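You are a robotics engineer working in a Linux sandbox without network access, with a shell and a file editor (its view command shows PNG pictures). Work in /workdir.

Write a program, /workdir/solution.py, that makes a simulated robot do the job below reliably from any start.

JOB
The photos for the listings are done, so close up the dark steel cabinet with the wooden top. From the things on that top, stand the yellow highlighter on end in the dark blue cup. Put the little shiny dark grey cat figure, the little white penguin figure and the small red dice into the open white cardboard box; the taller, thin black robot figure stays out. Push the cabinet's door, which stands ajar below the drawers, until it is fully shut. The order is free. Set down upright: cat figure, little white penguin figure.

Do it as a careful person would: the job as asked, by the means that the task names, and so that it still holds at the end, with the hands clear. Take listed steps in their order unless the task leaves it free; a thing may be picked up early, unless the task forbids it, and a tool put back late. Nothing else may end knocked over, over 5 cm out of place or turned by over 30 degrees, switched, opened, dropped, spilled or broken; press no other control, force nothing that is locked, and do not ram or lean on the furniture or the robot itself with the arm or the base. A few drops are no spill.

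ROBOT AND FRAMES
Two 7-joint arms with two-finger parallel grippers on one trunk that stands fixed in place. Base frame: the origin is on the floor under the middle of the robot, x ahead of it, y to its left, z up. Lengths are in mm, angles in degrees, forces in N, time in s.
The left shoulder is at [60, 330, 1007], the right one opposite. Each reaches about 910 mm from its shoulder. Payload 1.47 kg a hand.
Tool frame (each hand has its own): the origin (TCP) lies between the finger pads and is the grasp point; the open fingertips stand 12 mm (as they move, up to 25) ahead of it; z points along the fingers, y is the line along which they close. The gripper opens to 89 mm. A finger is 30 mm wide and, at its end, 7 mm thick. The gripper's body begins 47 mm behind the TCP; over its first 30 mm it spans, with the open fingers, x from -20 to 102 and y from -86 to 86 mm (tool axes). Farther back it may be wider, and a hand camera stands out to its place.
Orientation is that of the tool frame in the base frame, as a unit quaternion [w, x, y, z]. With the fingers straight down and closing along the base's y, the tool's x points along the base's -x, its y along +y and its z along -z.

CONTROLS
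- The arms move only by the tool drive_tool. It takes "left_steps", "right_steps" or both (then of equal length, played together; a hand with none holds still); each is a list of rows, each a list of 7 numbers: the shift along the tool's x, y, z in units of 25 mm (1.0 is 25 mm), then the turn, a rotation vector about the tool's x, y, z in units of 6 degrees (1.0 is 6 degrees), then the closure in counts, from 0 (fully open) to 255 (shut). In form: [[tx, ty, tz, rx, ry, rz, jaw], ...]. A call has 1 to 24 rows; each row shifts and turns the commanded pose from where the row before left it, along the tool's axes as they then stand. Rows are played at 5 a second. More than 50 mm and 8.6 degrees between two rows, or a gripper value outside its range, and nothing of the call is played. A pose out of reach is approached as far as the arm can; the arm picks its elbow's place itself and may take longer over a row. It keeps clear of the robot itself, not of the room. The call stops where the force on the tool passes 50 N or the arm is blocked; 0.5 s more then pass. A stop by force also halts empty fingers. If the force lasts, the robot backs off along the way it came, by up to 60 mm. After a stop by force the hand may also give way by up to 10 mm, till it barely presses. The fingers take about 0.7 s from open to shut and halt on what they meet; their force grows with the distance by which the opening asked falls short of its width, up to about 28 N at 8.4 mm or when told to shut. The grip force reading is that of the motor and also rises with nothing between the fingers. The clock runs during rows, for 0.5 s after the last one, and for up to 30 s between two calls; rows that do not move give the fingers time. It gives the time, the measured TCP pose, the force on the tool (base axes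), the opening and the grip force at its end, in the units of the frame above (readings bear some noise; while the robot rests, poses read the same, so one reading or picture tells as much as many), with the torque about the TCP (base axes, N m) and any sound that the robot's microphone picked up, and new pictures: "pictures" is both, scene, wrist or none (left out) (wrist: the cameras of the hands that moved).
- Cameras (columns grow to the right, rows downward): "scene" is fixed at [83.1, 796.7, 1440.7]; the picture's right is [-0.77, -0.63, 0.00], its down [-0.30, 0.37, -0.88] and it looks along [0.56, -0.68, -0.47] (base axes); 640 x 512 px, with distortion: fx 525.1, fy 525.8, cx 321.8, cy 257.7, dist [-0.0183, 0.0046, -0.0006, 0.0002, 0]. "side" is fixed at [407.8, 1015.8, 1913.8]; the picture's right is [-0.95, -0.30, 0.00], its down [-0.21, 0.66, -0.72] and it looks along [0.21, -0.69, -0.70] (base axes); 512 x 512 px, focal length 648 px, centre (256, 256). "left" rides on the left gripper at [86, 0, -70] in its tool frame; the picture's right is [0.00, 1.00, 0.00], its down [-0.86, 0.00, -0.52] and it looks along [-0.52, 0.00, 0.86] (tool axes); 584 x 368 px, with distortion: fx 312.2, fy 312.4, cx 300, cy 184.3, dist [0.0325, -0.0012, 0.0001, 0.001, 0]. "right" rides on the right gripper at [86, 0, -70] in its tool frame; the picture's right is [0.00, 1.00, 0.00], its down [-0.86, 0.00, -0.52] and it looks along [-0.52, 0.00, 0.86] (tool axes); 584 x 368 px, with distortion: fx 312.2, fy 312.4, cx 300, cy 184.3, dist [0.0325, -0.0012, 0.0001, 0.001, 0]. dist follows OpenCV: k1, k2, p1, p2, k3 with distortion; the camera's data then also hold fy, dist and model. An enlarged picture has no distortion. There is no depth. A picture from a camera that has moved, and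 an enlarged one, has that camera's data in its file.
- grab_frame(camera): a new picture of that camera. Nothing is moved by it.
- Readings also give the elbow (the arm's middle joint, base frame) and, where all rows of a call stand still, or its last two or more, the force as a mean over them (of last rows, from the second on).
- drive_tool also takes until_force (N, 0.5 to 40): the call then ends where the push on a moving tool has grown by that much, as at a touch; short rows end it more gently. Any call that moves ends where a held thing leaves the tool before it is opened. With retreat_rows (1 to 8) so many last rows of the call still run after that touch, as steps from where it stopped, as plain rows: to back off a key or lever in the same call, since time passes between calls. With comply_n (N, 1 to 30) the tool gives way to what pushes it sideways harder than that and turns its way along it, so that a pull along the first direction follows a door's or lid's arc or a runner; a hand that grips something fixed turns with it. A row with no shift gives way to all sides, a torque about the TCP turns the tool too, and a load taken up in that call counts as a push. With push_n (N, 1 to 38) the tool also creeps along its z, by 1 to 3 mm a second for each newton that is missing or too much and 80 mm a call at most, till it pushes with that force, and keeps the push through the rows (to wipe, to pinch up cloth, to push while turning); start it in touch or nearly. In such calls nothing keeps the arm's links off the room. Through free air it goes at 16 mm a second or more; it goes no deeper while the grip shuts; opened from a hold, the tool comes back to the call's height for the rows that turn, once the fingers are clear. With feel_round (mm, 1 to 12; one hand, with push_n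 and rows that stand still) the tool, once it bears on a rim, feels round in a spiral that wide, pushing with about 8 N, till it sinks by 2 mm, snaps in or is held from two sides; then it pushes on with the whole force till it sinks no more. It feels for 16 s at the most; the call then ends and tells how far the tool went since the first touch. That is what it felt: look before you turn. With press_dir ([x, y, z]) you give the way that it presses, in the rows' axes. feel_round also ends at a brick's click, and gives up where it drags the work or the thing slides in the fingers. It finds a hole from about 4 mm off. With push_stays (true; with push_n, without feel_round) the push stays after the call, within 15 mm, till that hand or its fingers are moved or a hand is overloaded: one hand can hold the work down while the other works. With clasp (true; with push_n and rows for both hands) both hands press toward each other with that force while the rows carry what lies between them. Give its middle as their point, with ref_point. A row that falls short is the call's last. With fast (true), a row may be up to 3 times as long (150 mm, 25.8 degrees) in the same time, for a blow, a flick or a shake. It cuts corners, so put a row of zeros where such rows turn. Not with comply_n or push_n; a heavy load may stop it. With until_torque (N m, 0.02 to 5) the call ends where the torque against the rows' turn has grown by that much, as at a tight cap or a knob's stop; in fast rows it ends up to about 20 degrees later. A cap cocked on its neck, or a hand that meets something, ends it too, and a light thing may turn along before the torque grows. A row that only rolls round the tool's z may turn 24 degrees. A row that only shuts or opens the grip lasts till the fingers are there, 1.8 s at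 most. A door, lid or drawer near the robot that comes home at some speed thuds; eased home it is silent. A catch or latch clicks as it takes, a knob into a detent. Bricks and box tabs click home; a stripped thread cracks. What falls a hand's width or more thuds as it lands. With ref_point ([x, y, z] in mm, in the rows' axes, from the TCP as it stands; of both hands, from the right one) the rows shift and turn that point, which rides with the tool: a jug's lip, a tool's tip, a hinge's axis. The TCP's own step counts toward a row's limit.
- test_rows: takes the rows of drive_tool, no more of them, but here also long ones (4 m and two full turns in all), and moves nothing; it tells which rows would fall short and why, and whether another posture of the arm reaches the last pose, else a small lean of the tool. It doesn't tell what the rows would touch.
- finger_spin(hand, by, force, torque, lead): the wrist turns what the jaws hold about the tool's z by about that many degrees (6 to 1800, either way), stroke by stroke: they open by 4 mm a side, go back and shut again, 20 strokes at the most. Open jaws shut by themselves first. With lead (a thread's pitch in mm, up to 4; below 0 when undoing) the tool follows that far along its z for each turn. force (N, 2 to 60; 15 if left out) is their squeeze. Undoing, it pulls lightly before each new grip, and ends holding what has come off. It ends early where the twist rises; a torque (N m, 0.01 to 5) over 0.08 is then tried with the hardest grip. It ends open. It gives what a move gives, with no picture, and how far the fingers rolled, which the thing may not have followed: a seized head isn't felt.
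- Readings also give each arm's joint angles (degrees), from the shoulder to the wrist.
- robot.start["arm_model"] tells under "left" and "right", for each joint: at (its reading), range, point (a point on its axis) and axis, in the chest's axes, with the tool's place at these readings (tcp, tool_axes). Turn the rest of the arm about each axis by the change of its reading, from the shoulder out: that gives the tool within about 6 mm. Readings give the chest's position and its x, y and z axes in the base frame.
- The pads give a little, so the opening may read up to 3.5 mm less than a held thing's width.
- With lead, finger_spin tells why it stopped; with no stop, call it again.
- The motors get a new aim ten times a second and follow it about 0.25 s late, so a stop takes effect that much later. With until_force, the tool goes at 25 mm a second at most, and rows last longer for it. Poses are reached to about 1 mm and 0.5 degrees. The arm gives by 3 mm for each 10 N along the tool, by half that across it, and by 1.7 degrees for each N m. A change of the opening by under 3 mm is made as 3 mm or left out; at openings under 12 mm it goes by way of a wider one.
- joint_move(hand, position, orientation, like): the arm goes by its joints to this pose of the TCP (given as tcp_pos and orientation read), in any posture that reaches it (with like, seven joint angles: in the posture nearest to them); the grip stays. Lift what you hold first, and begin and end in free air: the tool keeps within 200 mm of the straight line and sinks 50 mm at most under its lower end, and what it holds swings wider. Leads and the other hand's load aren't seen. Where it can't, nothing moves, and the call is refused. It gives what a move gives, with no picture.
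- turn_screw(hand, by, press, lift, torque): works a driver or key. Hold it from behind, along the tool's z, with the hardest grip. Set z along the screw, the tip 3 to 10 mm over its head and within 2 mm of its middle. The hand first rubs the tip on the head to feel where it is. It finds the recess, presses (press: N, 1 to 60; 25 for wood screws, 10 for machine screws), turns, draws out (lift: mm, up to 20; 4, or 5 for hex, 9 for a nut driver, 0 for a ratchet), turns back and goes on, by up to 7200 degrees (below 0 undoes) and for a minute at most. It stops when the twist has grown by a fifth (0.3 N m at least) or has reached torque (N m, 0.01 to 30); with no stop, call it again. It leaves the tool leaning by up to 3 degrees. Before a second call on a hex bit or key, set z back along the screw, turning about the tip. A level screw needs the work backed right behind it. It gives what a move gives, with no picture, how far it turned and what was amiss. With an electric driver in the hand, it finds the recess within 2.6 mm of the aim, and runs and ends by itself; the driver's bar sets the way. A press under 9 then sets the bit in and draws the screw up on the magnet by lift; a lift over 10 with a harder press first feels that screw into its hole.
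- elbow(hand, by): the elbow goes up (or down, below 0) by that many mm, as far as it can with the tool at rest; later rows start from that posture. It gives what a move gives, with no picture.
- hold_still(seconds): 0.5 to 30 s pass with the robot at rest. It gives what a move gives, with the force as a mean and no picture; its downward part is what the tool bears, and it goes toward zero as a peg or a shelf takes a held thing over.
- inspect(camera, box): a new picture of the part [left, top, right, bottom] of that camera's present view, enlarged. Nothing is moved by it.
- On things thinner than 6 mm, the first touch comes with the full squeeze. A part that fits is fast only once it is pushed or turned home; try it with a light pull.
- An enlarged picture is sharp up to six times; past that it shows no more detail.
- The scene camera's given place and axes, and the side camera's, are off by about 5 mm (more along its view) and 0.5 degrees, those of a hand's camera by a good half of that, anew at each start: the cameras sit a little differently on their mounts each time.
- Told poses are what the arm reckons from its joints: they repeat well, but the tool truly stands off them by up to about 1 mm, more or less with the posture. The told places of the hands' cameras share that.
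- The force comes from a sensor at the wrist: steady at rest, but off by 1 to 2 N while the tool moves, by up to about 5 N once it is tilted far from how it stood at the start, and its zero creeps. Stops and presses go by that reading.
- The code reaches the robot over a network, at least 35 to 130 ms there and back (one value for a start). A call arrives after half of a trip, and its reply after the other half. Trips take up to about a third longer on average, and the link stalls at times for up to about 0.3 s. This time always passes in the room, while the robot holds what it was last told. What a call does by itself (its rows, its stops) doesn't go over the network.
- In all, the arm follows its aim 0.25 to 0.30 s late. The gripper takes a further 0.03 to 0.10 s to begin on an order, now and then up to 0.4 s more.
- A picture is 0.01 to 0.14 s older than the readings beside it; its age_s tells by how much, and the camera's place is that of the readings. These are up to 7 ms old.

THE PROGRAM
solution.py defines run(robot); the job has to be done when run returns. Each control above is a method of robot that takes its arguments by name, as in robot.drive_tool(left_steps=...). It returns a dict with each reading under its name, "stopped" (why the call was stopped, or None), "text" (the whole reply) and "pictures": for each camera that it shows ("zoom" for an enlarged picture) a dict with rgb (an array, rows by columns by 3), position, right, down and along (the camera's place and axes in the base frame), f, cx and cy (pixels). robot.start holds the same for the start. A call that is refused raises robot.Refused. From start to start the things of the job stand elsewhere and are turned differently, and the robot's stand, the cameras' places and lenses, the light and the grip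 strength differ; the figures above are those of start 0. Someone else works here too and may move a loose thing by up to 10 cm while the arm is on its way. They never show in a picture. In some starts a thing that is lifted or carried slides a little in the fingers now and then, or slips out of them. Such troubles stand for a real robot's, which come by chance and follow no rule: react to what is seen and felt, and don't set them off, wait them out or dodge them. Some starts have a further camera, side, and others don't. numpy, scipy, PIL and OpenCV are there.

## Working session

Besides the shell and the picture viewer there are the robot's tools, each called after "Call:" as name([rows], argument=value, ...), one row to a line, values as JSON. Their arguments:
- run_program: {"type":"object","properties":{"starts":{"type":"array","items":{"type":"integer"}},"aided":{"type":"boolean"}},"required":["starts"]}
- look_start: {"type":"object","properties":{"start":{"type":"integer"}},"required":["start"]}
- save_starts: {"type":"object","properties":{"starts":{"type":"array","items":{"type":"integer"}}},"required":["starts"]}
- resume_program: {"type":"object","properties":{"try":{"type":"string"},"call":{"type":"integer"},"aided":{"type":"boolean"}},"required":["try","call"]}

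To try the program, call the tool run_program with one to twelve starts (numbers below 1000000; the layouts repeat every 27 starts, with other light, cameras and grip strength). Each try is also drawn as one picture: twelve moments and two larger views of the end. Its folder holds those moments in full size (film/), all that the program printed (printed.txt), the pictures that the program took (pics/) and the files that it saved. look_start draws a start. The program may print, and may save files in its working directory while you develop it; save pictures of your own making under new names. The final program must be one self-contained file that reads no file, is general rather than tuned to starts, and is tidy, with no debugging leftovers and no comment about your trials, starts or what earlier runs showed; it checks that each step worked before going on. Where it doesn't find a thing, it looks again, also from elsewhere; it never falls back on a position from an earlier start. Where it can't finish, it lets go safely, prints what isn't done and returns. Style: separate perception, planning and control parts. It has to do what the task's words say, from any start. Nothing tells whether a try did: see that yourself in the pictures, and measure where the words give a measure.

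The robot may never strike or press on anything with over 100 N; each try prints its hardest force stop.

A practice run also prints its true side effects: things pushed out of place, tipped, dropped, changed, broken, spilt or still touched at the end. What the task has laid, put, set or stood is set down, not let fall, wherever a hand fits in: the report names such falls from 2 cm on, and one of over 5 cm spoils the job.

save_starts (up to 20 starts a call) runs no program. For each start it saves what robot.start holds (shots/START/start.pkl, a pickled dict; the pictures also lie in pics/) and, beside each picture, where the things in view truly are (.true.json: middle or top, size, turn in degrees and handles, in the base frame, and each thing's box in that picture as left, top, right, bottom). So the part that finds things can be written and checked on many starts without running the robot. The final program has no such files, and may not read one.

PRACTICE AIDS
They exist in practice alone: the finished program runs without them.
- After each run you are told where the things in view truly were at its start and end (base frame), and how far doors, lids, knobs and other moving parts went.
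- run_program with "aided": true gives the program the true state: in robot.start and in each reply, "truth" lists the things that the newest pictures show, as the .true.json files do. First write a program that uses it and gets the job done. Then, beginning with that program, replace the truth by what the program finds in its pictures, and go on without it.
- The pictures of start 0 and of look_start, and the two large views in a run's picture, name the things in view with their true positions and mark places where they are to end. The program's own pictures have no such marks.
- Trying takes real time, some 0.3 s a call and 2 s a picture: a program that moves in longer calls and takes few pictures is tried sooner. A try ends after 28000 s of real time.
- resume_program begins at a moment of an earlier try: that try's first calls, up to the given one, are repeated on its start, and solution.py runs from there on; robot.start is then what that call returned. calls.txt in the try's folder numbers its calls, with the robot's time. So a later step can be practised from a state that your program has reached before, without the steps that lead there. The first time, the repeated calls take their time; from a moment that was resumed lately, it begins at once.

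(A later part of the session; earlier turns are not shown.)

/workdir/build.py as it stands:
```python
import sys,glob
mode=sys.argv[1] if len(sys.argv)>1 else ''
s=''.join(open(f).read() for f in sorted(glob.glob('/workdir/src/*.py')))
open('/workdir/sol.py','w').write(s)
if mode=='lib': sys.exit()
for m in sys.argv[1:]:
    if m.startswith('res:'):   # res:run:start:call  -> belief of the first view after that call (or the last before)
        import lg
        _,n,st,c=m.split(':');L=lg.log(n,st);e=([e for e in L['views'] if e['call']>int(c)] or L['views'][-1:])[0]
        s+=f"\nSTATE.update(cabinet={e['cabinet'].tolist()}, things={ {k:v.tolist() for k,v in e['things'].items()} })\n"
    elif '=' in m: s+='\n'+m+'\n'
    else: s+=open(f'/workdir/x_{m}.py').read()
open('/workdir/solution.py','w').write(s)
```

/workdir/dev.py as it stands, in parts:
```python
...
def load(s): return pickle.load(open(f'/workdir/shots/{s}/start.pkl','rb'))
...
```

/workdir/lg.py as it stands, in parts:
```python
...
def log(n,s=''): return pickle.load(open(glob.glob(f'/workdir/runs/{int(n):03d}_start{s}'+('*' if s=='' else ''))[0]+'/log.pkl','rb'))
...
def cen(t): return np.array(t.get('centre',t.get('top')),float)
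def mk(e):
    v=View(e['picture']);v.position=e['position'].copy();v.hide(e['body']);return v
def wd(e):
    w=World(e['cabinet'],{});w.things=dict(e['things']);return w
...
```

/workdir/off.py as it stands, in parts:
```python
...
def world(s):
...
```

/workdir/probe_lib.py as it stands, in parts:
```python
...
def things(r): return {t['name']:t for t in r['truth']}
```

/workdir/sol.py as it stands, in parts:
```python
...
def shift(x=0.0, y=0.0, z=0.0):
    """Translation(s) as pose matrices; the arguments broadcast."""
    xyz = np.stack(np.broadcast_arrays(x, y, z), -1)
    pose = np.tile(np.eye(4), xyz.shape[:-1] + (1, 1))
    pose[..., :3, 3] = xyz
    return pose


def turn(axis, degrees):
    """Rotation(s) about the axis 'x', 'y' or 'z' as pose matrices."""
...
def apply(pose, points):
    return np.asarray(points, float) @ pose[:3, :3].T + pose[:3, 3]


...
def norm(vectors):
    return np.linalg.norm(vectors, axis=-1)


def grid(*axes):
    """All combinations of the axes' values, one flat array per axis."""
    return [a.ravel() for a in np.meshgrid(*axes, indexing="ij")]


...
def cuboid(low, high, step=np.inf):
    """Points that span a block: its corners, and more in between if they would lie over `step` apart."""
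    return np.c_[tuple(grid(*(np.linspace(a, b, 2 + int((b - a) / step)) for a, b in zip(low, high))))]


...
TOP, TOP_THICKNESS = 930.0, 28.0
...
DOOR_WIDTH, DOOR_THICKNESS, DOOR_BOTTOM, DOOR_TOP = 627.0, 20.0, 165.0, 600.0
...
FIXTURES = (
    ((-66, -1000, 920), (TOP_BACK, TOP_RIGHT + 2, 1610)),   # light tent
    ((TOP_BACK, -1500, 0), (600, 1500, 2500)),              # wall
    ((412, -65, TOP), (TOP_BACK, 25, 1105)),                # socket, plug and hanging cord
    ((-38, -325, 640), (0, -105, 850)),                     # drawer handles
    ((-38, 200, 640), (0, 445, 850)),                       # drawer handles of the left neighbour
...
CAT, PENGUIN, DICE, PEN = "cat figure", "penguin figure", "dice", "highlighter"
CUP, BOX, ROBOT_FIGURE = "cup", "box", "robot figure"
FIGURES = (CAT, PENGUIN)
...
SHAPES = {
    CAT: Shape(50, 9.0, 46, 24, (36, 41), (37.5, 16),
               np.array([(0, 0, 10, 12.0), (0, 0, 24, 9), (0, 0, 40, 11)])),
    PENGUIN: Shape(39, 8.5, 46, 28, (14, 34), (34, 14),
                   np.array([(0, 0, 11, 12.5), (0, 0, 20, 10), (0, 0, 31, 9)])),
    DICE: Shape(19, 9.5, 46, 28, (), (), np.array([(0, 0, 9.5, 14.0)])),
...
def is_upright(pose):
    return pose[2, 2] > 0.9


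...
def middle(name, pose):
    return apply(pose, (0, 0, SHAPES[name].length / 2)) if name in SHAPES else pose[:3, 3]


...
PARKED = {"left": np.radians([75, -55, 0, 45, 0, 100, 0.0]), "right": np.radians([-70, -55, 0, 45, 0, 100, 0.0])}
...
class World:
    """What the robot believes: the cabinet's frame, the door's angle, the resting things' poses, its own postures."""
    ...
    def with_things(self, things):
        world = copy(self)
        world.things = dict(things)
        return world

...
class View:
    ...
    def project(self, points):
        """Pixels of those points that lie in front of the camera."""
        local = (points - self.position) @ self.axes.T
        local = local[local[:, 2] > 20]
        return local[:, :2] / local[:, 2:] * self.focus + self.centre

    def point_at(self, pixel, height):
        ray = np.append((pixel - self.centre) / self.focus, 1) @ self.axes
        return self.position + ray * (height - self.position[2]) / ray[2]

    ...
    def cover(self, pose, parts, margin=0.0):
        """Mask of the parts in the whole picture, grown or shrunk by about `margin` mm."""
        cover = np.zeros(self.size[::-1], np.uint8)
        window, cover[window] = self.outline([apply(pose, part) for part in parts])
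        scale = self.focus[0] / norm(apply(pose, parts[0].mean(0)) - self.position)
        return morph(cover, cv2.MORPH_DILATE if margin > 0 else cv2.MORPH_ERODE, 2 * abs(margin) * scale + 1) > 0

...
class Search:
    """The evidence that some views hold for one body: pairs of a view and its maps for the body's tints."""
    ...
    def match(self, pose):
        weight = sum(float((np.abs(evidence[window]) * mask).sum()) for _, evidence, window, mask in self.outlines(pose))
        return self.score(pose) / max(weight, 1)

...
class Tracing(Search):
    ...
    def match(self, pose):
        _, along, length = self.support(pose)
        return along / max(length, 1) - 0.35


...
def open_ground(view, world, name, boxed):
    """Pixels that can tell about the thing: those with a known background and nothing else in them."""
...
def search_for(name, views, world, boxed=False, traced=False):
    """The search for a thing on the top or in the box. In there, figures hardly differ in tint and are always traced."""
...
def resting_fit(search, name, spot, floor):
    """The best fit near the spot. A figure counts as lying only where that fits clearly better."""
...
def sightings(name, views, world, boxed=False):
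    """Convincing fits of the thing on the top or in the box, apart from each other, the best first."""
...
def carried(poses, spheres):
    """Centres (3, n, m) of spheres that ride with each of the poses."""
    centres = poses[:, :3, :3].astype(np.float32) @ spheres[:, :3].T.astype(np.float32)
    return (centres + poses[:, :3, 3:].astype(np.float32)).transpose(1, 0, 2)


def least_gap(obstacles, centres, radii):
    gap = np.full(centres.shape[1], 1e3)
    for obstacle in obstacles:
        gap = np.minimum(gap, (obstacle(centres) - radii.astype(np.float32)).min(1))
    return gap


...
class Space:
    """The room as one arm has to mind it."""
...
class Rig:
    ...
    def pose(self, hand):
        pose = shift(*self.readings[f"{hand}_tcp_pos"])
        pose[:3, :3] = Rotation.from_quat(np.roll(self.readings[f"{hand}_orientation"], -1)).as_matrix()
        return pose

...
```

Call:
run_program(starts=[69,72,74,76,77,79,80], aided=true)

```text
start 69: the program ran to its end; ended at 465 s after 279 calls; force stops 0; side effects: none; picture: runs/018_start69/film.png
truly, at the start (base frame, mm): highlighter middle [727.0, -379.0, 937.0], turned 157.0 degrees; little cat figure middle [767.0, -168.0, 955.0], turned 114.0 degrees; open white box top [786.0, -6.0, 933.0], turned 96.0 degrees; little penguin figure middle [774.0, -270.0, 950.0], turned -70.0 degrees; dice middle [820.0, -207.0, 939.0], turned 2.0 degrees; second cabinet door middle [434.0, -421.0, 382.0], turned to 25.0 degrees (shut 0.0, open 110.0); light tent button middle [497.0, -485.0, 1130.0], slid to -0.0 (shut 0.0, open 2.0); brush cup middle [636.0, 170.0, 985.0], turned -169.0 degrees; turntable button middle [560.0, -665.0, 988.0], slid to -0.0 (shut 0.0, open 2.0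)
truly, at the end (base frame, mm): highlighter middle [637.0, 176.0, 983.0], turned 158.0 degrees; little cat figure middle [771.0, -4.0, 958.0], turned 146.0 degrees; open white box top [786.0, -6.0, 933.0], turned 96.0 degrees; little penguin figure middle [778.0, -50.0, 953.0], turned -52.0 degrees; dice middle [792.0, 55.0, 942.0], turned 13.0 degrees; second cabinet door middle [569.0, -447.0, 382.0], turned to -0.0 degrees (shut 0.0, open 110.0); light tent button middle [497.0, -485.0, 1130.0], slid to -0.0 (shut 0.0, open 2.0)
truly, parts that move: second cabinet door turns from 0 (shut) to 110 (open) degrees: 25 at the start, -0 to 25 on the way, -0 at the end; light tent button slides from 0 (shut) to 2 (open) mm: -0 at the start, -0 to -0 on the way, -0 at the end; turntable button slides from 0 (shut) to 2 (open) mm: -0 at the start, -0 to -0 on the way, -0 at the end; third cabinet shallow drawer slides from 0 (shut) to 320 (open) mm: 0 at the start, 0 to 0 on the way, 0 at the end; turntable plate turns from 0 (shut) to 360 (open) degrees: -0 at the start, -0 to -0 on the way, -0 at the end; second cabinet shallow drawer slides from 0 (shut) to 320 (open) mm: 0 at the start, 0 to 0 on the way, 0 at the end; second cabinet tool drawer slides from 0 (shut) to 320 (open) mm: 0 at the start, 0 to 0 on the way, 0 at the end; second cabinet lowest drawer slides from 0 (shut) to 320 (open) mm: 0 at the start, 0 to 0 on the way, 0 at the end
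Looking again, since the right hand fell short by 16 mm: stopped in row 4 (right hand): the held thing left the tool; the commanded pose is now the measured one
All done.

start 72: the program ran to its end; ended at 387 s after 251 calls; force stops 0; side effects: none; picture: runs/018_start72/film.png
truly, at the start (base frame, mm): highlighter middle [672.0, 118.0, 937.0], turned -58.0 degrees; pen cup top [698.0, 312.0, 934.0], turned -148.0 degrees; little cat figure middle [741.0, -87.0, 955.0], turned -37.0 degrees; open white box top [896.0, 154.0, 933.0], turned -87.0 degrees; little penguin figure middle [639.0, -244.0, 950.0], turned 36.0 degrees; dice middle [659.0, 37.0, 939.0], turned -14.0 degrees; second cabinet door middle [484.0, -271.0, 382.0], turned to 25.0 degrees (shut 0.0, open 110.0)
truly, at the end (base frame, mm): highlighter middle [705.0, 321.0, 981.0], turned -124.0 degrees; little cat figure middle [885.0, 194.0, 958.0], turned -14.0 degrees; open white box top [896.0, 154.0, 933.0], turned -87.0 degrees; little penguin figure middle [898.0, 125.0, 953.0], turned 104.0 degrees; dice middle [915.0, 165.0, 942.0], turned 4.0 degrees; second cabinet door middle [619.0, -297.0, 382.0], turned to -0.0 degrees (shut 0.0, open 110.0)
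truly, parts that move: second cabinet door turns from 0 (shut) to 110 (open) degrees: 25 at the start, -0 to 25 on the way, -0 at the end; turntable button slides from 0 (shut) to 2 (open) mm: -0 at the start, -0 to -0 on the way, -0 at the end; third cabinet shallow drawer slides from 0 (shut) to 320 (open) mm: 0 at the start, 0 to 0 on the way, 0 at the end; third cabinet tool drawer slides from 0 (shut) to 320 (open) mm: 0 at the start, 0 to 0 on the way, 0 at the end; third cabinet lowest drawer slides from 0 (shut) to 320 (open) mm: 0 at the start, 0 to 0 on the way, 0 at the end; second cabinet shallow drawer slides from 0 (shut) to 320 (open) mm: 0 at the start, 0 to 0 on the way, 0 at the end; second cabinet tool drawer slides from 0 (shut) to 320 (open) mm: 0 at the start, 0 to 0 on the way, 0 at the end; turntable plate turns from 0 (shut) to 360 (open) degrees: -0 at the start, -0 to -0 on the way, -0 at the end
All done.

start 74: the program ran to its end; ended at 462 s after 291 calls; force stops 0; side effects: none; picture: runs/018_start74/film.png
truly, at the start (base frame, mm): highlighter middle [564.0, 571.0, 937.0], turned 51.0 degrees; little cat figure middle [467.0, 479.0, 955.0], turned -52.0 degrees; open white box top [401.0, 830.0, 933.0], turned -45.0 degrees; little penguin figure middle [557.0, 454.0, 950.0], turned 97.0 degrees; dice middle [403.0, 683.0, 939.0], turned -38.0 degrees; second cabinet door middle [392.0, 222.0, 382.0], turned to 25.0 degrees (shut 0.0, open 110.0); light tent button middle [483.0, 221.0, 1130.0], slid to -0.0 (shut 0.0, open 2.0); brush cup middle [258.0, 650.0, 985.0], turned 146.0 degrees; turntable button middle [654.0, 138.0, 988.0], slid to -0.0 (shut 0.0, open 2.0)
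truly, at the end (base frame, mm): highlighter middle [265.0, 636.0, 982.0], turned 153.0 degrees; little cat figure middle [360.0, 858.0, 958.0], turned -91.0 degrees; open white box top [402.0, 830.0, 933.0], turned -45.0 degrees; little penguin figure middle [420.0, 837.0, 953.0], turned -156.0 degrees; dice middle [385.0, 815.0, 942.0], turned -65.0 degrees; second cabinet door middle [506.0, 299.0, 382.0], turned to -0.0 degrees (shut 0.0, open 110.0); brush cup middle [258.0, 650.0, 985.0], turned 146.0 degrees
truly, parts that move: second cabinet door turns from 0 (shut) to 110 (open) degrees: 25 at the start, -0 to 25 on the way, -0 at the end; light tent button slides from 0 (shut) to 2 (open) mm: -0 at the start, -0 to -0 on the way, -0 at the end; turntable button slides from 0 (shut) to 2 (open) mm: -0 at the start, -0 to -0 on the way, -0 at the end; third cabinet shallow drawer slides from 0 (shut) to 320 (open) mm: 0 at the start, 0 to 0 on the way, 0 at the end; second cabinet shallow drawer slides from 0 (shut) to 320 (open) mm: 0 at the start, 0 to 0 on the way, 0 at the end; turntable plate turns from 0 (shut) to 360 (open) degrees: -0 at the start, -0 to -0 on the way, -0 at the end; second cabinet tool drawer slides from 0 (shut) to 320 (open) mm: 0 at the start, 0 to 0 on the way, 0 at the end; second cabinet lowest drawer slides from 0 (shut) to 320 (open) mm: 0 at the start, 0 to 0 on the way, 0 at the end
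Looking again, since the dice is not where it was
Looking again, since the dice is not where it was
All done.

start 76: the program ran to its end; ended at 341 s after 214 calls; force stops 0; side effects: none; picture: runs/018_start76/film.png
truly, at the start (base frame, mm): highlighter middle [652.0, 41.0, 937.0], turned -27.0 degrees; little cat figure middle [853.0, 7.0, 955.0], turned 32.0 degrees; open white box top [927.0, 295.0, 933.0], turned 45.0 degrees; little penguin figure middle [779.0, 142.0, 950.0], turned 88.0 degrees; dice middle [741.0, 337.0, 939.0], turned -134.0 degrees; second cabinet door middle [434.0, -121.0, 382.0], turned to 25.0 degrees (shut 0.0, open 110.0); light tent button middle [497.0, -185.0, 1130.0], slid to -0.0 (shut 0.0, open 2.0); turntable button middle [560.0, -365.0, 988.0], slid to -0.0 (shut 0.0, open 2.0); turntable plate middle [655.0, -365.0, 1020.0], turned to -0.0 degrees (shut 0.0, open 360.0)
truly, at the end (base frame, mm): highlighter middle [690.0, 469.0, 981.0], turned -105.0 degrees; little cat figure middle [887.0, 285.0, 958.0], turned 92.0 degrees; open white box top [927.0, 295.0, 933.0], turned 45.0 degrees; little penguin figure middle [932.0, 311.0, 953.0], turned 110.0 degrees; dice middle [924.0, 264.0, 942.0], turned -167.0 degrees; second cabinet door middle [569.0, -147.0, 382.0], turned to -0.0 degrees (shut 0.0, open 110.0)
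truly, parts that move: second cabinet door turns from 0 (shut) to 110 (open) degrees: 25 at the start, -0 to 25 on the way, -0 at the end; light tent button slides from 0 (shut) to 2 (open) mm: -0 at the start, -0 to -0 on the way, -0 at the end; turntable button slides from 0 (shut) to 2 (open) mm: -0 at the start, -0 to -0 on the way, -0 at the end; turntable plate turns from 0 (shut) to 360 (open) degrees: -0 at the start, -0 to -0 on the way, -0 at the end; third cabinet shallow drawer slides from 0 (shut) to 320 (open) mm: 0 at the start, 0 to 0 on the way, 0 at the end; second cabinet shallow drawer slides from 0 (shut) to 320 (open) mm: 0 at the start, 0 to 0 on the way, 0 at the end; second cabinet tool drawer slides from 0 (shut) to 320 (open) mm: 0 at the start, 0 to 0 on the way, 0 at the end; second cabinet lowest drawer slides from 0 (shut) to 320 (open) mm: 0 at the start, 0 to 0 on the way, 0 at the end
All done.

start 77: the program ran to its end; ended at 388 s after 239 calls; force stops 0; side effects: none; picture: runs/018_start77/film.png
truly, at the start (base frame, mm): highlighter middle [463.0, 502.0, 937.0], turned 39.0 degrees; pen cup top [173.0, 663.0, 934.0], turned -120.0 degrees; little cat figure middle [450.0, 562.0, 955.0], turned -36.0 degrees; open white box top [318.0, 755.0, 933.0], turned -92.0 degrees; little penguin figure middle [384.0, 452.0, 950.0], turned -106.0 degrees; dice middle [353.0, 536.0, 939.0], turned 171.0 degrees; second cabinet door middle [392.0, 222.0, 382.0], turned to 25.0 degrees (shut 0.0, open 110.0); light tent button middle [483.0, 221.0, 1130.0], slid to -0.0 (shut 0.0, open 2.0); turntable button middle [654.0, 138.0, 988.0], slid to -0.0 (shut 0.0, open 2.0); turntable plate middle [721.0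, 205.0, 1020.0], turned to -0.0 degrees (shut 0.0, open 360.0); photo turntable middle [721.0, 205.0, 975.0], turned -45.0 degrees
truly, at the end (base frame, mm): highlighter middle [174.0, 650.0, 981.0], turned 120.0 degrees; pen cup top [173.0, 663.0, 934.0], turned -120.0 degrees; little cat figure middle [318.0, 717.0, 958.0], turned 13.0 degrees; open white box top [318.0, 756.0, 933.0], turned -92.0 degrees; little penguin figure middle [384.0, 452.0, 950.0], turned -106.0 degrees; dice middle [337.0, 755.0, 942.0], turned 74.0 degrees; second cabinet door middle [506.0, 299.0, 382.0], turned to -0.0 degrees (shut 0.0, open 110.0); brush cup middle [173.0, 663.0, 985.0], turned -120.0 degrees; open box middle [318.0, 756.0, 960.0], turned -92.0 degrees
truly, parts that move: second cabinet door turns from 0 (shut) to 110 (open) degrees: 25 at the start, 0 to 25.4 on the way, -0 at the end; light tent button slides from 0 (shut) to 2 (open) mm: -0 at the start, -0 to -0 on the way, -0 at the end; turntable button slides from 0 (shut) to 2 (open) mm: -0 at the start, -0 to -0 on the way, -0 at the end; turntable plate turns from 0 (shut) to 360 (open) degrees: -0 at the start, -0 to -0 on the way, -0 at the end; third cabinet shallow drawer slides from 0 (shut) to 320 (open) mm: 0 at the start, 0 to 0 on the way, 0 at the end; second cabinet shallow drawer slides from 0 (shut) to 320 (open) mm: 0 at the start, 0 to 0 on the way, 0 at the end; second cabinet tool drawer slides from 0 (shut) to 320 (open) mm: 0 at the start, 0 to 0 on the way, 0 at the end; second cabinet lowest drawer slides from 0 (shut) to 320 (open) mm: 0 at the start, 0 to 0 on the way, 0 at the end
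No hand can bring the cat figure into the box from where it is
No hand can bring the cat figure into the box from where it is
Trying the door again, since the left hand fell short by 39 mm: stopped in row 12 (left hand): the force on the tool changed by as much as was asked; the commanded pose now lies on the row's line, as far along as the tool got
Not done: the cat figure is not in the box as asked

start 79: the program ran to its end; ended at 374 s after 249 calls; force stops 0; side effects: none; picture: runs/018_start79/film.png
truly, at the start (base frame, mm): highlighter middle [374.0, 619.0, 937.0], turned 48.0 degrees; little cat figure middle [590.0, 648.0, 955.0], turned 95.0 degrees; open white box top [452.0, 747.0, 933.0], turned 127.0 degrees; little penguin figure middle [434.0, 619.0, 950.0], turned 106.0 degrees; dice middle [258.0, 829.0, 939.0], turned -129.0 degrees; second cabinet door middle [392.0, 363.0, 382.0], turned to 25.0 degrees (shut 0.0, open 110.0); light tent button middle [483.0, 362.0, 1130.0], slid to -0.0 (shut 0.0, open 2.0)
truly, at the end (base frame, mm): highlighter middle [317.0, 907.0, 981.0], turned -66.0 degrees; little cat figure middle [440.0, 790.0, 958.0], turned 110.0 degrees; open white box top [452.0, 748.0, 933.0], turned 127.0 degrees; little penguin figure middle [422.0, 751.0, 953.0], turned 83.0 degrees; dice middle [475.0, 729.0, 942.0], turned -178.0 degrees; second cabinet door middle [506.0, 440.0, 382.0], turned to -0.0 degrees (shut 0.0, open 110.0); light tent button middle [483.0, 362.0, 1130.0], slid to -0.0 (shut 0.0, open 2.0); open box middle [452.0, 748.0, 960.0], turned 127.0 degrees
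truly, parts that move: second cabinet door turns from 0 (shut) to 110 (open) degrees: 25 at the start, 0 to 25 on the way, -0 at the end; light tent button slides from 0 (shut) to 2 (open) mm: -0 at the start, -0 to -0 on the way, -0 at the end; turntable button slides from 0 (shut) to 2 (open) mm: -0 at the start, -0 to -0 on the way, -0 at the end; turntable plate turns from 0 (shut) to 360 (open) degrees: -0 at the start, -0 to -0 on the way, -0 at the end; third cabinet shallow drawer slides from 0 (shut) to 320 (open) mm: 0 at the start, 0 to 0 on the way, 0 at the end; second cabinet shallow drawer slides from 0 (shut) to 320 (open) mm: 0 at the start, 0 to 0 on the way, 0 at the end; second cabinet tool drawer slides from 0 (shut) to 320 (open) mm: 0 at the start, 0 to 0 on the way, 0 at the end; second cabinet lowest drawer slides from 0 (shut) to 320 (open) mm: 0 at the start, 0 to 0 on the way, 0 at the end
All done.

start 80: the program ran to its end; ended at 394 s after 260 calls; force stops 0; side effects: none; picture: runs/018_start80/film.png
truly, at the start (base frame, mm): highlighter middle [630.0, -62.0, 937.0], turned 121.0 degrees; little cat figure middle [695.0, -140.0, 955.0], turned 138.0 degrees; open white box top [777.0, 222.0, 933.0], turned -11.0 degrees; little penguin figure middle [761.0, -159.0, 950.0], turned -12.0 degrees; dice middle [592.0, 72.0, 939.0], turned -45.0 degrees; second cabinet door middle [434.0, -221.0, 382.0], turned to 25.0 degrees (shut 0.0, open 110.0); light tent button middle [497.0, -285.0, 1130.0], slid to -0.0 (shut 0.0, open 2.0); turntable button middle [560.0, -465.0, 988.0], slid to -0.0 (shut 0.0, open 2.0)
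truly, at the end (base frame, mm): highlighter middle [594.0, 364.0, 983.0], turned -89.0 degrees; little cat figure middle [741.0, 248.0, 958.0], turned 166.0 degrees; open white box top [777.0, 222.0, 933.0], turned -11.0 degrees; little penguin figure middle [818.0, 234.0, 953.0], turned 43.0 degrees; dice middle [765.0, 216.0, 942.0], turned -143.0 degrees; second cabinet door middle [569.0, -246.0, 382.0], turned to -0.0 degrees (shut 0.0, open 110.0); light tent button middle [497.0, -285.0, 1130.0], slid to -0.0 (shut 0.0, open 2.0)
truly, parts that move: second cabinet door turns from 0 (shut) to 110 (open) degrees: 25 at the start, -0 to 25 on the way, -0 at the end; light tent button slides from 0 (shut) to 2 (open) mm: -0 at the start, -0 to -0 on the way, -0 at the end; turntable button slides from 0 (shut) to 2 (open) mm: -0 at the start, -0 to -0 on the way, -0 at the end; turntable plate turns from 0 (shut) to 360 (open) degrees: -0 at the start, -0 to -0 on the way, -0 at the end; third cabinet shallow drawer slides from 0 (shut) to 320 (open) mm: 0 at the start, 0 to 0 on the way, 0 at the end; second cabinet shallow drawer slides from 0 (shut) to 320 (open) mm: 0 at the start, 0 to 0 on the way, 0 at the end; second cabinet tool drawer slides from 0 (shut) to 320 (open) mm: 0 at the start, 0 to 0 on the way, 0 at the end; second cabinet lowest drawer slides from 0 (shut) to 320 (open) mm: 0 at the start, 0 to 0 on the way, 0 at the end
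Looking again, since the dice is not where it was
All done.
```

```bash
cd /workdir && cut -c1-200 runs/018_start77/notes.txt; for s in 74 80 69; do echo == $s; grep -E "X |STOP|HEARD|survey|TILT|MISS" runs/018_start$s/notes.txt | cut -c1-170; done
```

```text
0 #0 find_furniture [276.1 518.9] 44.6 door 24.5
32 #0 survey  cat[-66,127] pen[62,110] dic[-3,1] hig/L[-1,-2] rob[244,953] cup[-3,0] box[-2,0]
54 #25 pick high l cost 4.7 w16.1 h88 rest False
80    touch False dz-1.5 w16.1
85 #41 set_down  hig[-14,13] tilt 97
90 #56 look_into_cup  cup[-3,0] hig[-4,13]
109 #61 pick dice l cost 0.0 w18.7 h27 rest False
129    touch False dz1.2 w18.7
132 #75 set_down  dic[-1,-1] tilt 0
147 #88 look_into_box  box[-1,0] dic[-1,0] missing []
168 #100 examine  pen[64,109]
190 #118 pick peng l cost 0.0 w18.5 h31 rest False
204    touch False dz2.1 w18.5
208 #135 set_down  pen[-69,264] tilt 0
223 #145 look_into_box  box[-1,0] dic[-1,0] pen[-69,263] missing []
244 #158 examine  cat/L[54,-20]!TILT0
256 #175 look_at_door 6.0
293 #183 push_door X the left hand fell short by 39 mm: stopped in row 12 (left hand): the force on the tool changed by as much as 
304 #195 look_at_door 24.0
368 #204 push_door True
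379 #223 look_at_door None
== 74
35 #0 survey  cat[-4,1] pen[1,1] dic[-2,1] hig/L[-1,0] rob[245,953] cup[0,-1] box[-2,-1]
110 #61 pick X the dice is not where it was
122 #71 survey  cat[-2,0] pen[1,0] dic[0,1] hig[-7,13] rob[247,951] cup[0,-1] box[0,0]
138 #83 pick X the dice is not where it was
156 #93 survey  cat[0,1] pen[2,0] dic[0,0] hig[-7,13] rob[247,953] cup[0,-1] box[0,0]
== 80
20 #0 survey  cat[3,5] pen[-1,3] dic[1,3] hig/L[2,5] rob[851,402] cup[-1,0] box[0,2]
102 #60 pick X the dice is not where it was
110 #73 survey  cat[3,3] pen[1,1] dic[0,2] hig[1,13] rob[850,403] cup[-3,-1] box[0,2]
== 69
22 #0 survey  cat[1,1] pen[-2,2] dic[-1,1] hig/L[0,4] rob[849,201] cup[-1,1] box[-1,1]
138 STOP 84 stopped in row 4 (right hand): the held thing left the tool; the comma
139 #79 set_down X the right hand fell short by 16 mm: stopped in row 4 (right hand): the held thing left the tool; the commanded
177 #85 survey  cat[0,1] pen[-2,2] dic[0,0] hig[-2,-9] rob[850,202] cup[-1,-3] box[0,0]
```

```bash
cd /workdir && cat > t45.py <<'E'
from lg import *
L=log('018','77');ims=[]
for e in L['views']:
    if e['tag'] in('survey','examine','look_at_door','look'): print(e['tag'],e['call'],e['camera'])
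V=L['views']
S=[e for e in V if e['tag']=='survey'];X=[e for e in V if e['tag']=='examine'];D=[e for e in V if e['tag']=='look_at_door']
row=lambda E:np.hstack([cv2.resize(e['picture']['rgb'],(500,315)) for e in E])
cv2.imwrite('v.png',np.vstack([row(S[:3]),row(X[:3]),row(D[:3])])[...,::-1])
E
python3 t45.py
```

```text
survey 13 left
survey 20 left
survey 25 left
examine 109 left
examine 118 left
examine 166 left
examine 175 left
look_at_door 183 left
look_at_door 204 left
look_at_door 232 left
```

View /workdir/v.png

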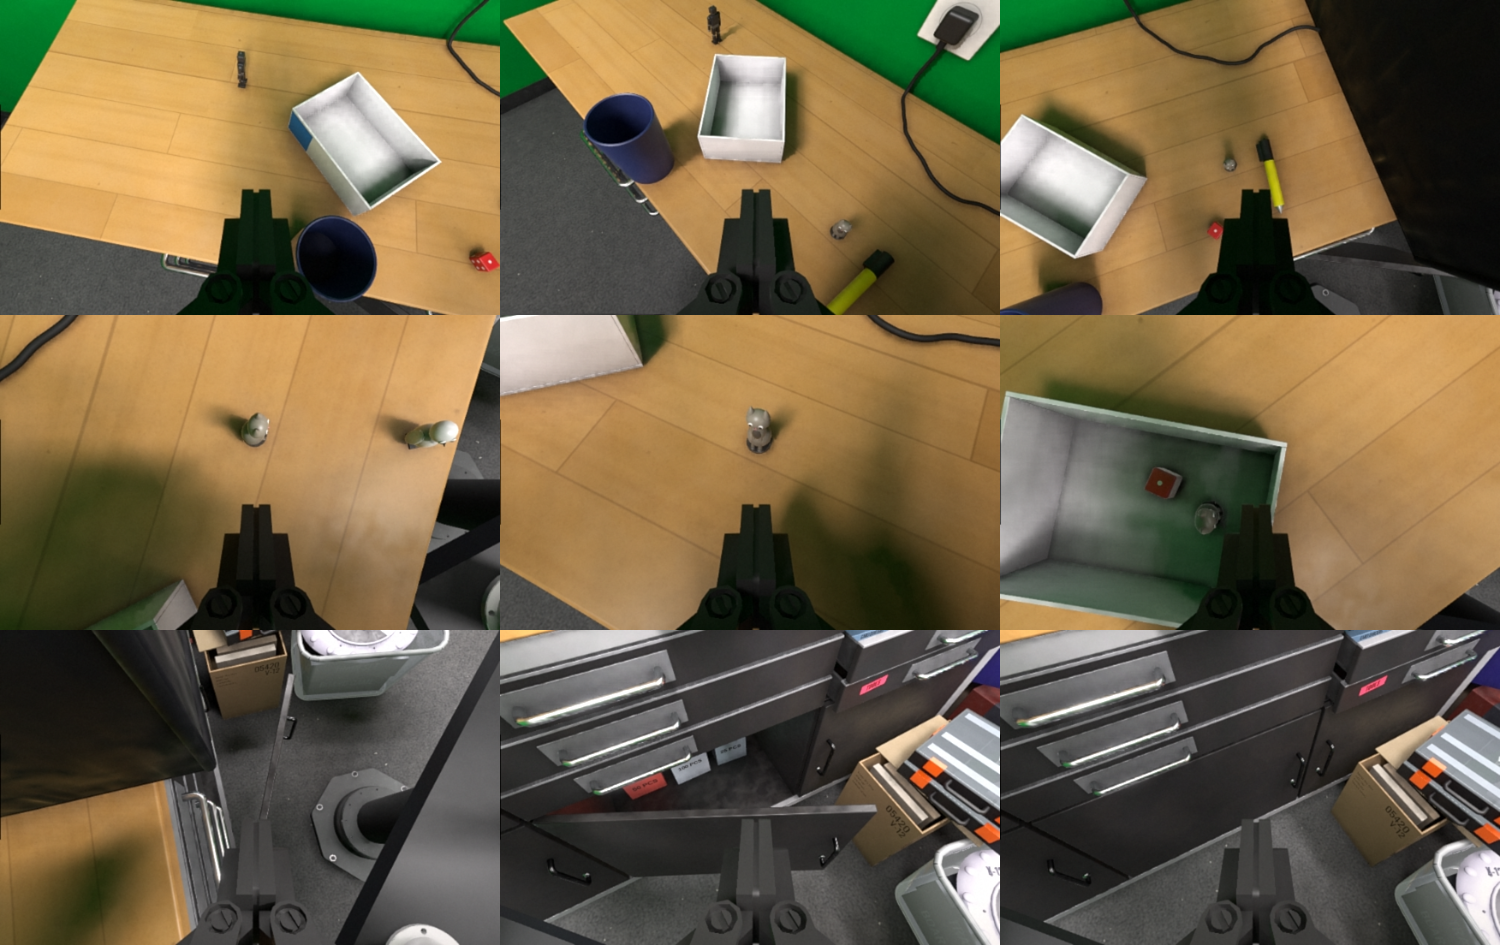

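```bash
cd /workdir && python3 build.py lib; cat > t46.py <<'E'
from lg import *
import sys
from itertools import groupby
for d in [d for n in ('015','016','017','018') for d in sorted(glob.glob(f'runs/{n}_*'))][int(sys.argv[1])::2]:
    L=pickle.load(open(d+'/log.pkl','rb'));E=[e for e in L['views'] if e['tag']=='examine']
    for a,b in zip(E[::2],E[1::2]):
        vs=[mk(a),mk(b)];w=wd(b);T=b['truth']
        spot=vs[1].point_at(vs[1].centre+(0,-49),TOP+22)
        bel=min((n for n in FIGURES if n in w.things),key=lambda n:norm(middle(n,w.things[n])-spot))
        p=middle(bel,w.things.pop(bel));true=[n for n in FIGURES if n in T and norm((cen(T[n])-p)[:2])<25]
        out=f"{d[5:]:12} {true[0][:3] if true else 'NONE'} tilt{T[true[0]].get('tilt') if true else ''}"
        for n in FIGURES:
            s=search_for(n,vs,w,False,True);f=resting_fit(s,n,p,TOP);m=Search.match(s,f.pose)
            out+=f" | {n[:3]}{'U' if is_upright(f.pose) else 'L'} s{f.score:.0f} m{f.match:.2f} a{m:.2f} f{f.filled:.2f} l{f.light:.2f}"
        print(out,flush=True)
E
export OMP_NUM_THREADS=1; (python3 t46.py 0 > a0.txt & python3 t46.py 1 > a1.txt; wait); cat a0.txt a1.txt | sort -k2,2 -s | sed 's/_start/ /;s/tilt/t/'
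```

```text
015 2   cat t0 | catU s2109 m0.90 a1.30 f1.00 l0.03 | penU s1900 m0.82 a1.23 f0.97 l0.07
015 2   pen t0 | catU s2589 m0.89 a1.24 f0.95 l0.42 | penU s2954 m1.27 a1.42 f0.98 l0.43
018 77  NONE t | catL s308 m0.81 a7.77 f0.01 l-1.03 | penL s221 m0.92 a11.91 f0.01 l-1.04
015 11  cat t0 | catU s2449 m0.67 a1.08 f0.91 l0.13 | penU s2160 m0.68 a1.03 f0.95 l0.15
016 33  cat t0 | catU s2602 m0.83 a1.28 f0.99 l0.06 | penU s1581 m0.44 a0.95 f0.91 l0.04
016 44  cat t0 | catU s2314 m0.69 a1.09 f0.93 l0.03 | penU s1933 m0.60 a1.00 f0.92 l0.03
016 51  cat t0 | catU s2707 m0.90 a1.24 f0.97 l0.01 | penU s2101 m0.69 a1.05 f0.97 l0.02
017 59  cat t0 | catU s2185 m0.70 a1.08 f0.92 l-0.10 | penU s2005 m0.67 a1.04 f0.96 l-0.09
017 63  cat t0 | catU s1941 m0.53 a0.97 f0.97 l-0.08 | penU s1666 m0.43 a0.87 f0.96 l-0.03
017 66  cat t0 | catU s1686 m0.67 a1.17 f0.98 l0.09 | penL s1461 m0.47 a1.01 f0.91 l0.07
017 69  cat t0 | catU s2366 m0.99 a1.43 f0.99 l0.04 | penU s1852 m0.82 a1.29 f0.99 l0.06
018 72  cat t0 | catU s2274 m0.56 a0.95 f0.94 l0.01 | penU s1841 m0.45 a0.86 f0.96 l0.02
018 76  cat t0 | catU s2244 m1.01 a1.24 f0.99 l0.02 | penU s1756 m0.71 a1.04 f0.96 l0.04
018 79  cat t0 | catU s2044 m0.79 a1.24 f1.00 l0.02 | penU s1602 m0.58 a1.04 f0.97 l0.04
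015 19  cat t0 | catU s1867 m0.51 a0.93 f0.92 l0.13 | penU s1559 m0.39 a0.84 f0.92 l0.14
016 27  cat t0 | catU s2100 m0.65 a1.05 f0.96 l0.09 | penU s1802 m0.54 a0.94 f0.95 l0.11
016 40  cat t0 | catU s2007 m0.34 a0.76 f0.91 l-0.01 | penU s1730 m0.34 a0.74 f0.97 l0.00
016 40  cat t0 | catU s1792 m0.46 a0.93 f0.90 l-0.04 | penU s1918 m0.62 a1.02 f0.95 l-0.02
016 48  cat t0 | catU s3035 m0.99 a1.23 f0.98 l0.17 | penU s2132 m0.72 a1.00 f0.96 l0.18
017 58  cat t0 | catU s2386 m0.59 a0.96 f0.99 l0.15 | penU s1739 m0.41 a0.80 f0.98 l0.16
017 61  cat t0 | catU s1936 m0.56 a1.02 f0.90 l-0.09 | penU s2042 m0.73 a1.12 f0.94 l-0.06
017 61  cat t92 | catL s4127 m0.85 a1.18 f0.95 l0.12 | penL s2823 m0.58 a0.92 f0.93 l0.07
017 61  cat t0 | catU s2280 m0.73 a1.12 f0.98 l-0.03 | penU s2262 m0.85 a1.16 f0.96 l-0.02
017 64  cat t0 | catU s2381 m0.71 a1.16 f0.89 l-0.03 | penU s1946 m0.59 a1.01 f0.91 l-0.02
017 68  cat t0 | catU s1991 m0.41 a0.86 f0.92 l0.08 | penU s2047 m0.60 a0.96 f0.96 l0.08
017 68  cat t0 | catU s1997 m0.50 a0.97 f0.91 l-0.02 | penU s2080 m0.67 a1.03 f0.95 l-0.03
018 69  cat t0 | catU s2814 m0.93 a1.26 f0.97 l0.10 | penU s2166 m0.78 a1.13 f0.99 l0.10
018 74  cat t0 | catU s1630 m0.64 a1.13 f0.94 l-0.32 | penU s1640 m0.60 a1.07 f0.95 l-0.33
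018 77  cat t0 | catU s2372 m0.75 a1.12 f0.93 l0.01 | penU s2322 m0.84 a1.13 f0.98 l0.03
018 80  cat t0 | catU s2499 m0.67 a1.05 f0.96 l-0.01 | penU s2150 m0.67 a1.02 f0.97 l-0.00
015 11  pen t0 | catU s2209 m0.59 a1.02 f0.88 l0.48 | penU s3165 m1.35 a1.45 f0.99 l0.49
016 33  pen t0 | catU s2128 m0.43 a0.89 f0.91 l0.55 | penU s3241 m1.27 a1.36 f0.98 l0.56
016 44  pen t0 | catU s1636 m0.28 a0.79 f0.86 l0.49 | penU s2527 m0.92 a1.18 f0.94 l0.47
016 51  pen t0 | catU s1911 m0.52 a0.98 f0.96 l0.48 | penU s2611 m1.07 a1.32 f0.97 l0.47
017 59  pen t0 | catU s1660 m0.47 a0.97 f0.89 l0.50 | penU s2246 m0.95 a1.34 f0.95 l0.49
017 63  pen t0 | catU s1639 m0.31 a0.76 f0.89 l0.51 | penU s2003 m0.62 a0.96 f0.98 l0.50
017 66  pen t0 | catU s1534 m0.19 a0.66 f0.91 l0.57 | penU s2452 m0.84 a1.09 f0.99 l0.57
017 69  pen t0 | catU s1977 m0.61 a1.14 f0.87 l0.40 | penU s2589 m1.25 a1.57 f0.98 l0.41
018 72  pen t0 | catU s1406 m0.18 a0.70 f0.88 l0.54 | penU s2217 m0.81 a1.13 f0.99 l0.54
018 76  pen t0 | catU s1873 m0.53 a0.95 f0.95 l0.47 | penU s2527 m1.05 a1.28 f0.98 l0.47
018 79  pen t0 | catU s2052 m0.74 a1.13 f0.97 l0.48 | penU s2213 m0.89 a1.18 f1.00 l0.48
015 19  pen t0 | catU s1368 m0.19 a0.64 f0.92 l0.45 | penU s2217 m0.78 a1.09 f0.97 l0.46
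015 19  pen t94 | catU s1638 m0.32 a0.65 f0.96 l0.58 | penL s4261 m1.28 a1.30 f0.99 l0.51
015 19  pen t94 | catU s1468 m0.25 a0.58 f1.00 l0.54 | penL s3905 m1.08 a1.19 f0.98 l0.50
015 19  pen t94 | catU s2175 m0.56 a0.94 f0.93 l0.40 | penL s3948 m1.13 a1.20 f1.00 l0.34
015 19  pen t0 | catU s1748 m0.42 a0.87 f0.90 l0.45 | penU s2432 m0.94 a1.23 f0.93 l0.45
016 27  pen t0 | catU s1781 m0.44 a0.94 f0.91 l0.52 | penU s2386 m0.98 a1.25 f0.99 l0.52
016 40  pen t0 | catU s1883 m0.48 a0.93 f0.92 l0.44 | penU s2391 m0.89 a1.19 f0.95 l0.44
016 48  pen t0 | catU s2343 m0.76 a1.17 f0.97 l0.53 | penU s2889 m1.24 a1.39 f0.99 l0.53
017 58  pen t0 | catU s842 m-0.03 a0.44 f0.75 l0.48 | penU s1592 m0.45 a0.80 f0.92 l0.46
017 61  pen t0 | catU s2137 m0.52 a0.93 f0.92 l0.60 | penU s3195 m1.34 a1.43 f0.97 l0.61
017 64  pen t0 | catU s2250 m0.55 a1.02 f0.85 l0.50 | penU s3096 m1.30 a1.47 f0.96 l0.51
017 68  pen t0 | catU s2154 m0.67 a1.05 f0.92 l0.49 | penU s2391 m0.90 a1.17 f0.97 l0.47
018 69  pen t0 | catU s1987 m0.40 a0.86 f0.85 l0.51 | penU s3109 m1.27 a1.42 f0.98 l0.52
018 74  pen t0 | catU s1692 m0.64 a1.13 f0.97 l0.46 | penU s1955 m0.85 a1.23 f0.98 l0.46
018 80  pen t0 | catU s2231 m0.68 a1.17 f0.88 l0.55 | penU s2694 m1.17 a1.46 f0.92 l0.55
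```

```bash
cd /workdir && cat > t47.py <<'E'
from lg import *
import sys
from itertools import groupby
R=[]
for d in [d for n in ('015','016','017','018') for d in sorted(glob.glob(f'runs/{n}_*'))][int(sys.argv[1])::2]:
    L=pickle.load(open(d+'/log.pkl','rb'));V=L['views']
    i=[k for k,e in enumerate(V) if e['tag']=='survey'][:3];vs=[mk(V[k]) for k in i];nxt=V[i[-1]+1];w=wd(nxt);T=nxt['truth']
    for n in FIGURES: w.things.pop(n,None)
    if BOX not in w.things: print(d,'nobox');continue
    ob=Space(World(w.cabinet,PARKED).with_things(w.things),'left').obstacles
    # coverage
    x,y=grid(np.arange(20,400,20),np.arange(-290,440,20));P=apply(w.cabinet,np.c_[x,y,np.full(len(x),TOP+12)]);seen=np.zeros(len(P))
    for v in vs:
        g=open_ground(v,w,CAT,False).astype(np.uint8);px=v.project(P).astype(np.float32);seen+=cv2.remap(g,px[None],None,cv2.INTER_NEAREST,borderValue=0)[0]
    out=f"{d[5:]:12} unseen {np.mean(seen==0):.2f}"
    for n in FIGURES:
        for f in sightings(n,vs,w):
            p=middle(n,f.pose);true=[k for k in FIGURES if k in T and norm((cen(T[k])-p)[:2])<25];S=SHAPES[n].spheres
            gap=least_gap(ob,carried(f.pose[None],S),S[:,3])[0]
            R.append((n,true[0] if true else None,f.score,f.match,f.filled,f.shown,f.light,gap))
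            if not true: out+=f" | FALSE {n[:3]}{'U' if is_upright(f.pose) else 'L'} s{f.score:.0f} m{f.match:.2f} f{f.filled:.2f} sh{f.shown:.2f} l{f.light:.2f} gap{gap:.0f}"
    print(out,flush=True)
for n in FIGURES:
    A=np.array([r[2:] for r in R if r[0]==n==r[1]]);print(n,len(A),'min',A.min(0).round(2).tolist(),'max',A.max(0).round(2).tolist())
E
export OMP_NUM_THREADS=1; (python3 t47.py 0 > a0.txt & python3 t47.py 1 > a1.txt; wait); cat a0.txt a1.txt; python3 - <<'E'
import sys;sys.path.insert(0,'/workdir')
from off import *
A={}
for s in range(27):
    w=world(s);I=np.linalg.inv(w.cabinet)
    for n,p in w.things.items(): A.setdefault(n,[]).append(apply(I,middle(n,p))[:2])
for n,a in A.items(): print(n,np.min(a,0),np.max(a,0))
E
```

```text
015_start11  unseen 0.23
015_start2   unseen 0.18
016_start33  unseen 0.24
016_start44  unseen 0.19
016_start51  unseen 0.20
017_start59  unseen 0.16
017_start63  unseen 0.18
017_start66  unseen 0.17
017_start69  unseen 0.21
018_start72  unseen 0.19
018_start76  unseen 0.17
018_start79  unseen 0.19
cat figure 12 min [319.6, 0.95, 0.56, 0.56, -0.37, 7.26] max [1025.18, 1.0, 0.99, 0.99, 0.14, 121.34]
penguin figure 12 min [477.2, 1.0, 0.8, 0.8, 0.13, 14.41] max [1177.17, 1.0, 1.0, 1.0, 0.57, 115.09]
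015_start19  unseen 0.16
016_start27  unseen 0.17
016_start40  unseen 0.18
016_start48  unseen 0.21
017_start58  unseen 0.20
017_start61  unseen 0.17
017_start64  unseen 0.16
017_start68  unseen 0.18
018_start69  unseen 0.20
018_start74  unseen 0.16
018_start77  unseen 0.20 | FALSE catU s214 m0.89 f0.62 sh0.62 l-0.94 gap-1 | FALSE catL s199 m0.66 f0.58 sh0.58 l-0.94 gap-1 | FALSE penU s196 m0.90 f0.57 sh0.57 l-0.91 gap-1 | FALSE penU s100 m0.50 f0.59 sh0.59 l-1.01 gap-3
018_start80  unseen 0.20
cat figure 12 min [459.86, 0.95, 0.85, 0.86, -0.59, 29.93] max [954.17, 1.0, 0.95, 0.95, 0.24, 131.17]
penguin figure 11 min [280.93, 0.99, 0.83, 0.84, 0.31, 21.35] max [1132.53, 1.0, 1.0, 1.0, 0.59, 85.6]
cat figure [  10. -262.] [294. -16.]
penguin figure [   7. -263.] [258.8  21.9]
dice [ 26. -88.] [274. 190.]
highlighter [  19. -249.] [285.  99.]
cup [ 27.6 -89. ] [291. 308.]
box [188.8 -61.5] [385. 219.]
robot figure [291. 330.] [291. 330.]
```

```bash
cd /workdir && cat > t48.py <<'E'
from lg import *
import sys
HANDLES=[cuboid(*c) for c in FIXTURES[3:5]]
def curve(views,cabinet,mask):
    angles = np.arange(6, 61, 0.5)
    angle, across, along = grid(angles, np.linspace(-14, DOOR_THICKNESS + 14, 13), np.linspace(200, DOOR_WIDTH - 10, 40))
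    points = (cabinet @ turn("z", -angle) @ shift(across, -along, DOOR_TOP))[:, :3, 3]
    total = np.zeros(len(angles))
    for view in views:
        if len(pixels := view.project(points)) == len(points):
            pixels = pixels.astype(np.float32).reshape(-1, 40, 2)
            clear=view.clear&~view.cover(cabinet,HANDLES+[cuboid(*FIXTURES[0],300),cuboid((-5,-700,DOOR_TOP+10),(0,700,TOP),300)],6) if mask else view.clear
            light = cv2.remap(np.where(clear, view.light, np.nan), pixels, None, cv2.INTER_LINEAR,borderValue=np.nan).reshape(len(angles), 13, 40)
            strip, sides = light[:, 5:8].mean(1), (light[:, :3].mean(1), light[:, -3:].mean(1))
            total += sum(np.nan_to_num(np.tanh((strip - side) / 0.15)).mean(1) for side in sides)
    return f"{angles[total.argmax()]:4}:{total.max():.2f}"
for d in [d for n in ('015','016','017','018') for d in sorted(glob.glob(f'runs/{n}_*'))]:
    L=pickle.load(open(d+'/log.pkl','rb'));V=L['views'];D=[e for e in V if e['tag']=='look_at_door']
    if not D: continue
    S=[mk(e) for e in V if e['tag']=='find_furniture'];c=V[len(S)]['cabinet']
    print(f"{d[5:]:12}",curve(S,c,0),curve(S,c,1),*[f"| {curve([mk(e)],e['cabinet'],0)} {curve([mk(e)],e['cabinet'],1)}" for e in D])
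E
OMP_NUM_THREADS=1 python3 t48.py
```

```text
015_start11  25.0:4.55 25.0:4.39 | 25.0:1.06 25.0:1.06 |  6.0:0.50 53.0:0.21
015_start19  24.0:5.76 24.0:5.76 | 25.5:0.95 25.5:0.95 |  6.0:0.59 22.5:0.26
015_start2   23.5:5.70 23.5:5.21 | 25.0:0.92 25.0:0.92 |  8.5:0.58 54.5:0.41
016_start27  24.5:6.71 24.5:6.71 | 25.0:1.35 25.0:1.35 | 49.0:0.37 49.0:0.37
016_start33  25.0:6.37 25.0:6.37 | 25.0:1.02 25.0:1.02 |  6.0:0.25 51.5:0.21
016_start40  25.0:5.34 25.0:5.34 | 24.5:1.13 24.5:1.13 |  6.0:0.46 22.0:0.23
016_start44  24.5:7.14 24.5:7.14 | 25.0:1.25 25.0:1.25 |  6.0:0.45 53.5:0.39
016_start48  25.0:5.17 25.0:4.99 | 25.0:1.10 25.0:1.10 |  6.0:0.51 22.5:0.21
016_start51  24.5:3.50 24.5:3.50 | 25.0:1.25 25.0:1.25 |  6.0:0.35 45.0:0.28
017_start58  25.0:6.95 25.0:6.95 | 25.0:1.15 25.0:1.15 |  6.0:0.49 54.0:0.31
017_start59  25.0:5.57 25.0:5.57 | 24.0:1.08 24.0:1.08 | 54.0:0.58 54.0:0.58
017_start61  25.0:4.51 25.0:4.49 | 25.0:1.05 25.0:1.05 |  6.0:0.48 54.5:0.30
017_start63  24.0:4.74 24.0:4.74 | 25.0:0.67 25.0:0.67 | 54.0:0.36 54.0:0.36
017_start64  25.5:4.48 25.5:4.48 | 24.5:1.07 24.5:1.07 |  6.0:0.32 23.5:0.22
017_start66  25.5:6.52 25.5:6.38 | 24.5:1.02 24.5:1.02 |  6.0:0.18 10.0:0.18
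017_start68  24.5:6.62 24.5:6.62 | 25.5:1.25 25.5:1.25 |  6.0:0.41 54.0:0.39
018_start69  25.0:4.70 25.0:4.47 | 24.5:1.04 24.5:1.04 |  6.0:0.54 22.5:0.24
018_start72  24.5:7.00 24.5:6.71 | 25.0:1.16 25.0:1.16 |  6.0:0.55 23.0:0.27
018_start74  24.5:5.09 24.5:5.09 | 25.0:0.72 25.0:0.72 | 47.5:0.38 47.5:0.38
018_start76  24.0:6.17 24.0:6.12 | 25.0:1.21 25.0:1.21 |  6.0:0.48 49.0:0.44
018_start77  24.5:4.22 24.5:4.22 |  6.0:0.88 24.5:0.72 | 24.0:1.60 24.0:1.60 | 23.0:0.17  7.0:0.25
018_start79  24.0:6.17 24.5:6.10 | 24.5:1.04 24.5:1.04 | 47.5:0.39 47.5:0.39
018_start80  25.0:6.03 25.0:6.00 | 24.5:1.09 24.5:1.09 |  6.0:0.41 54.5:0.31
```

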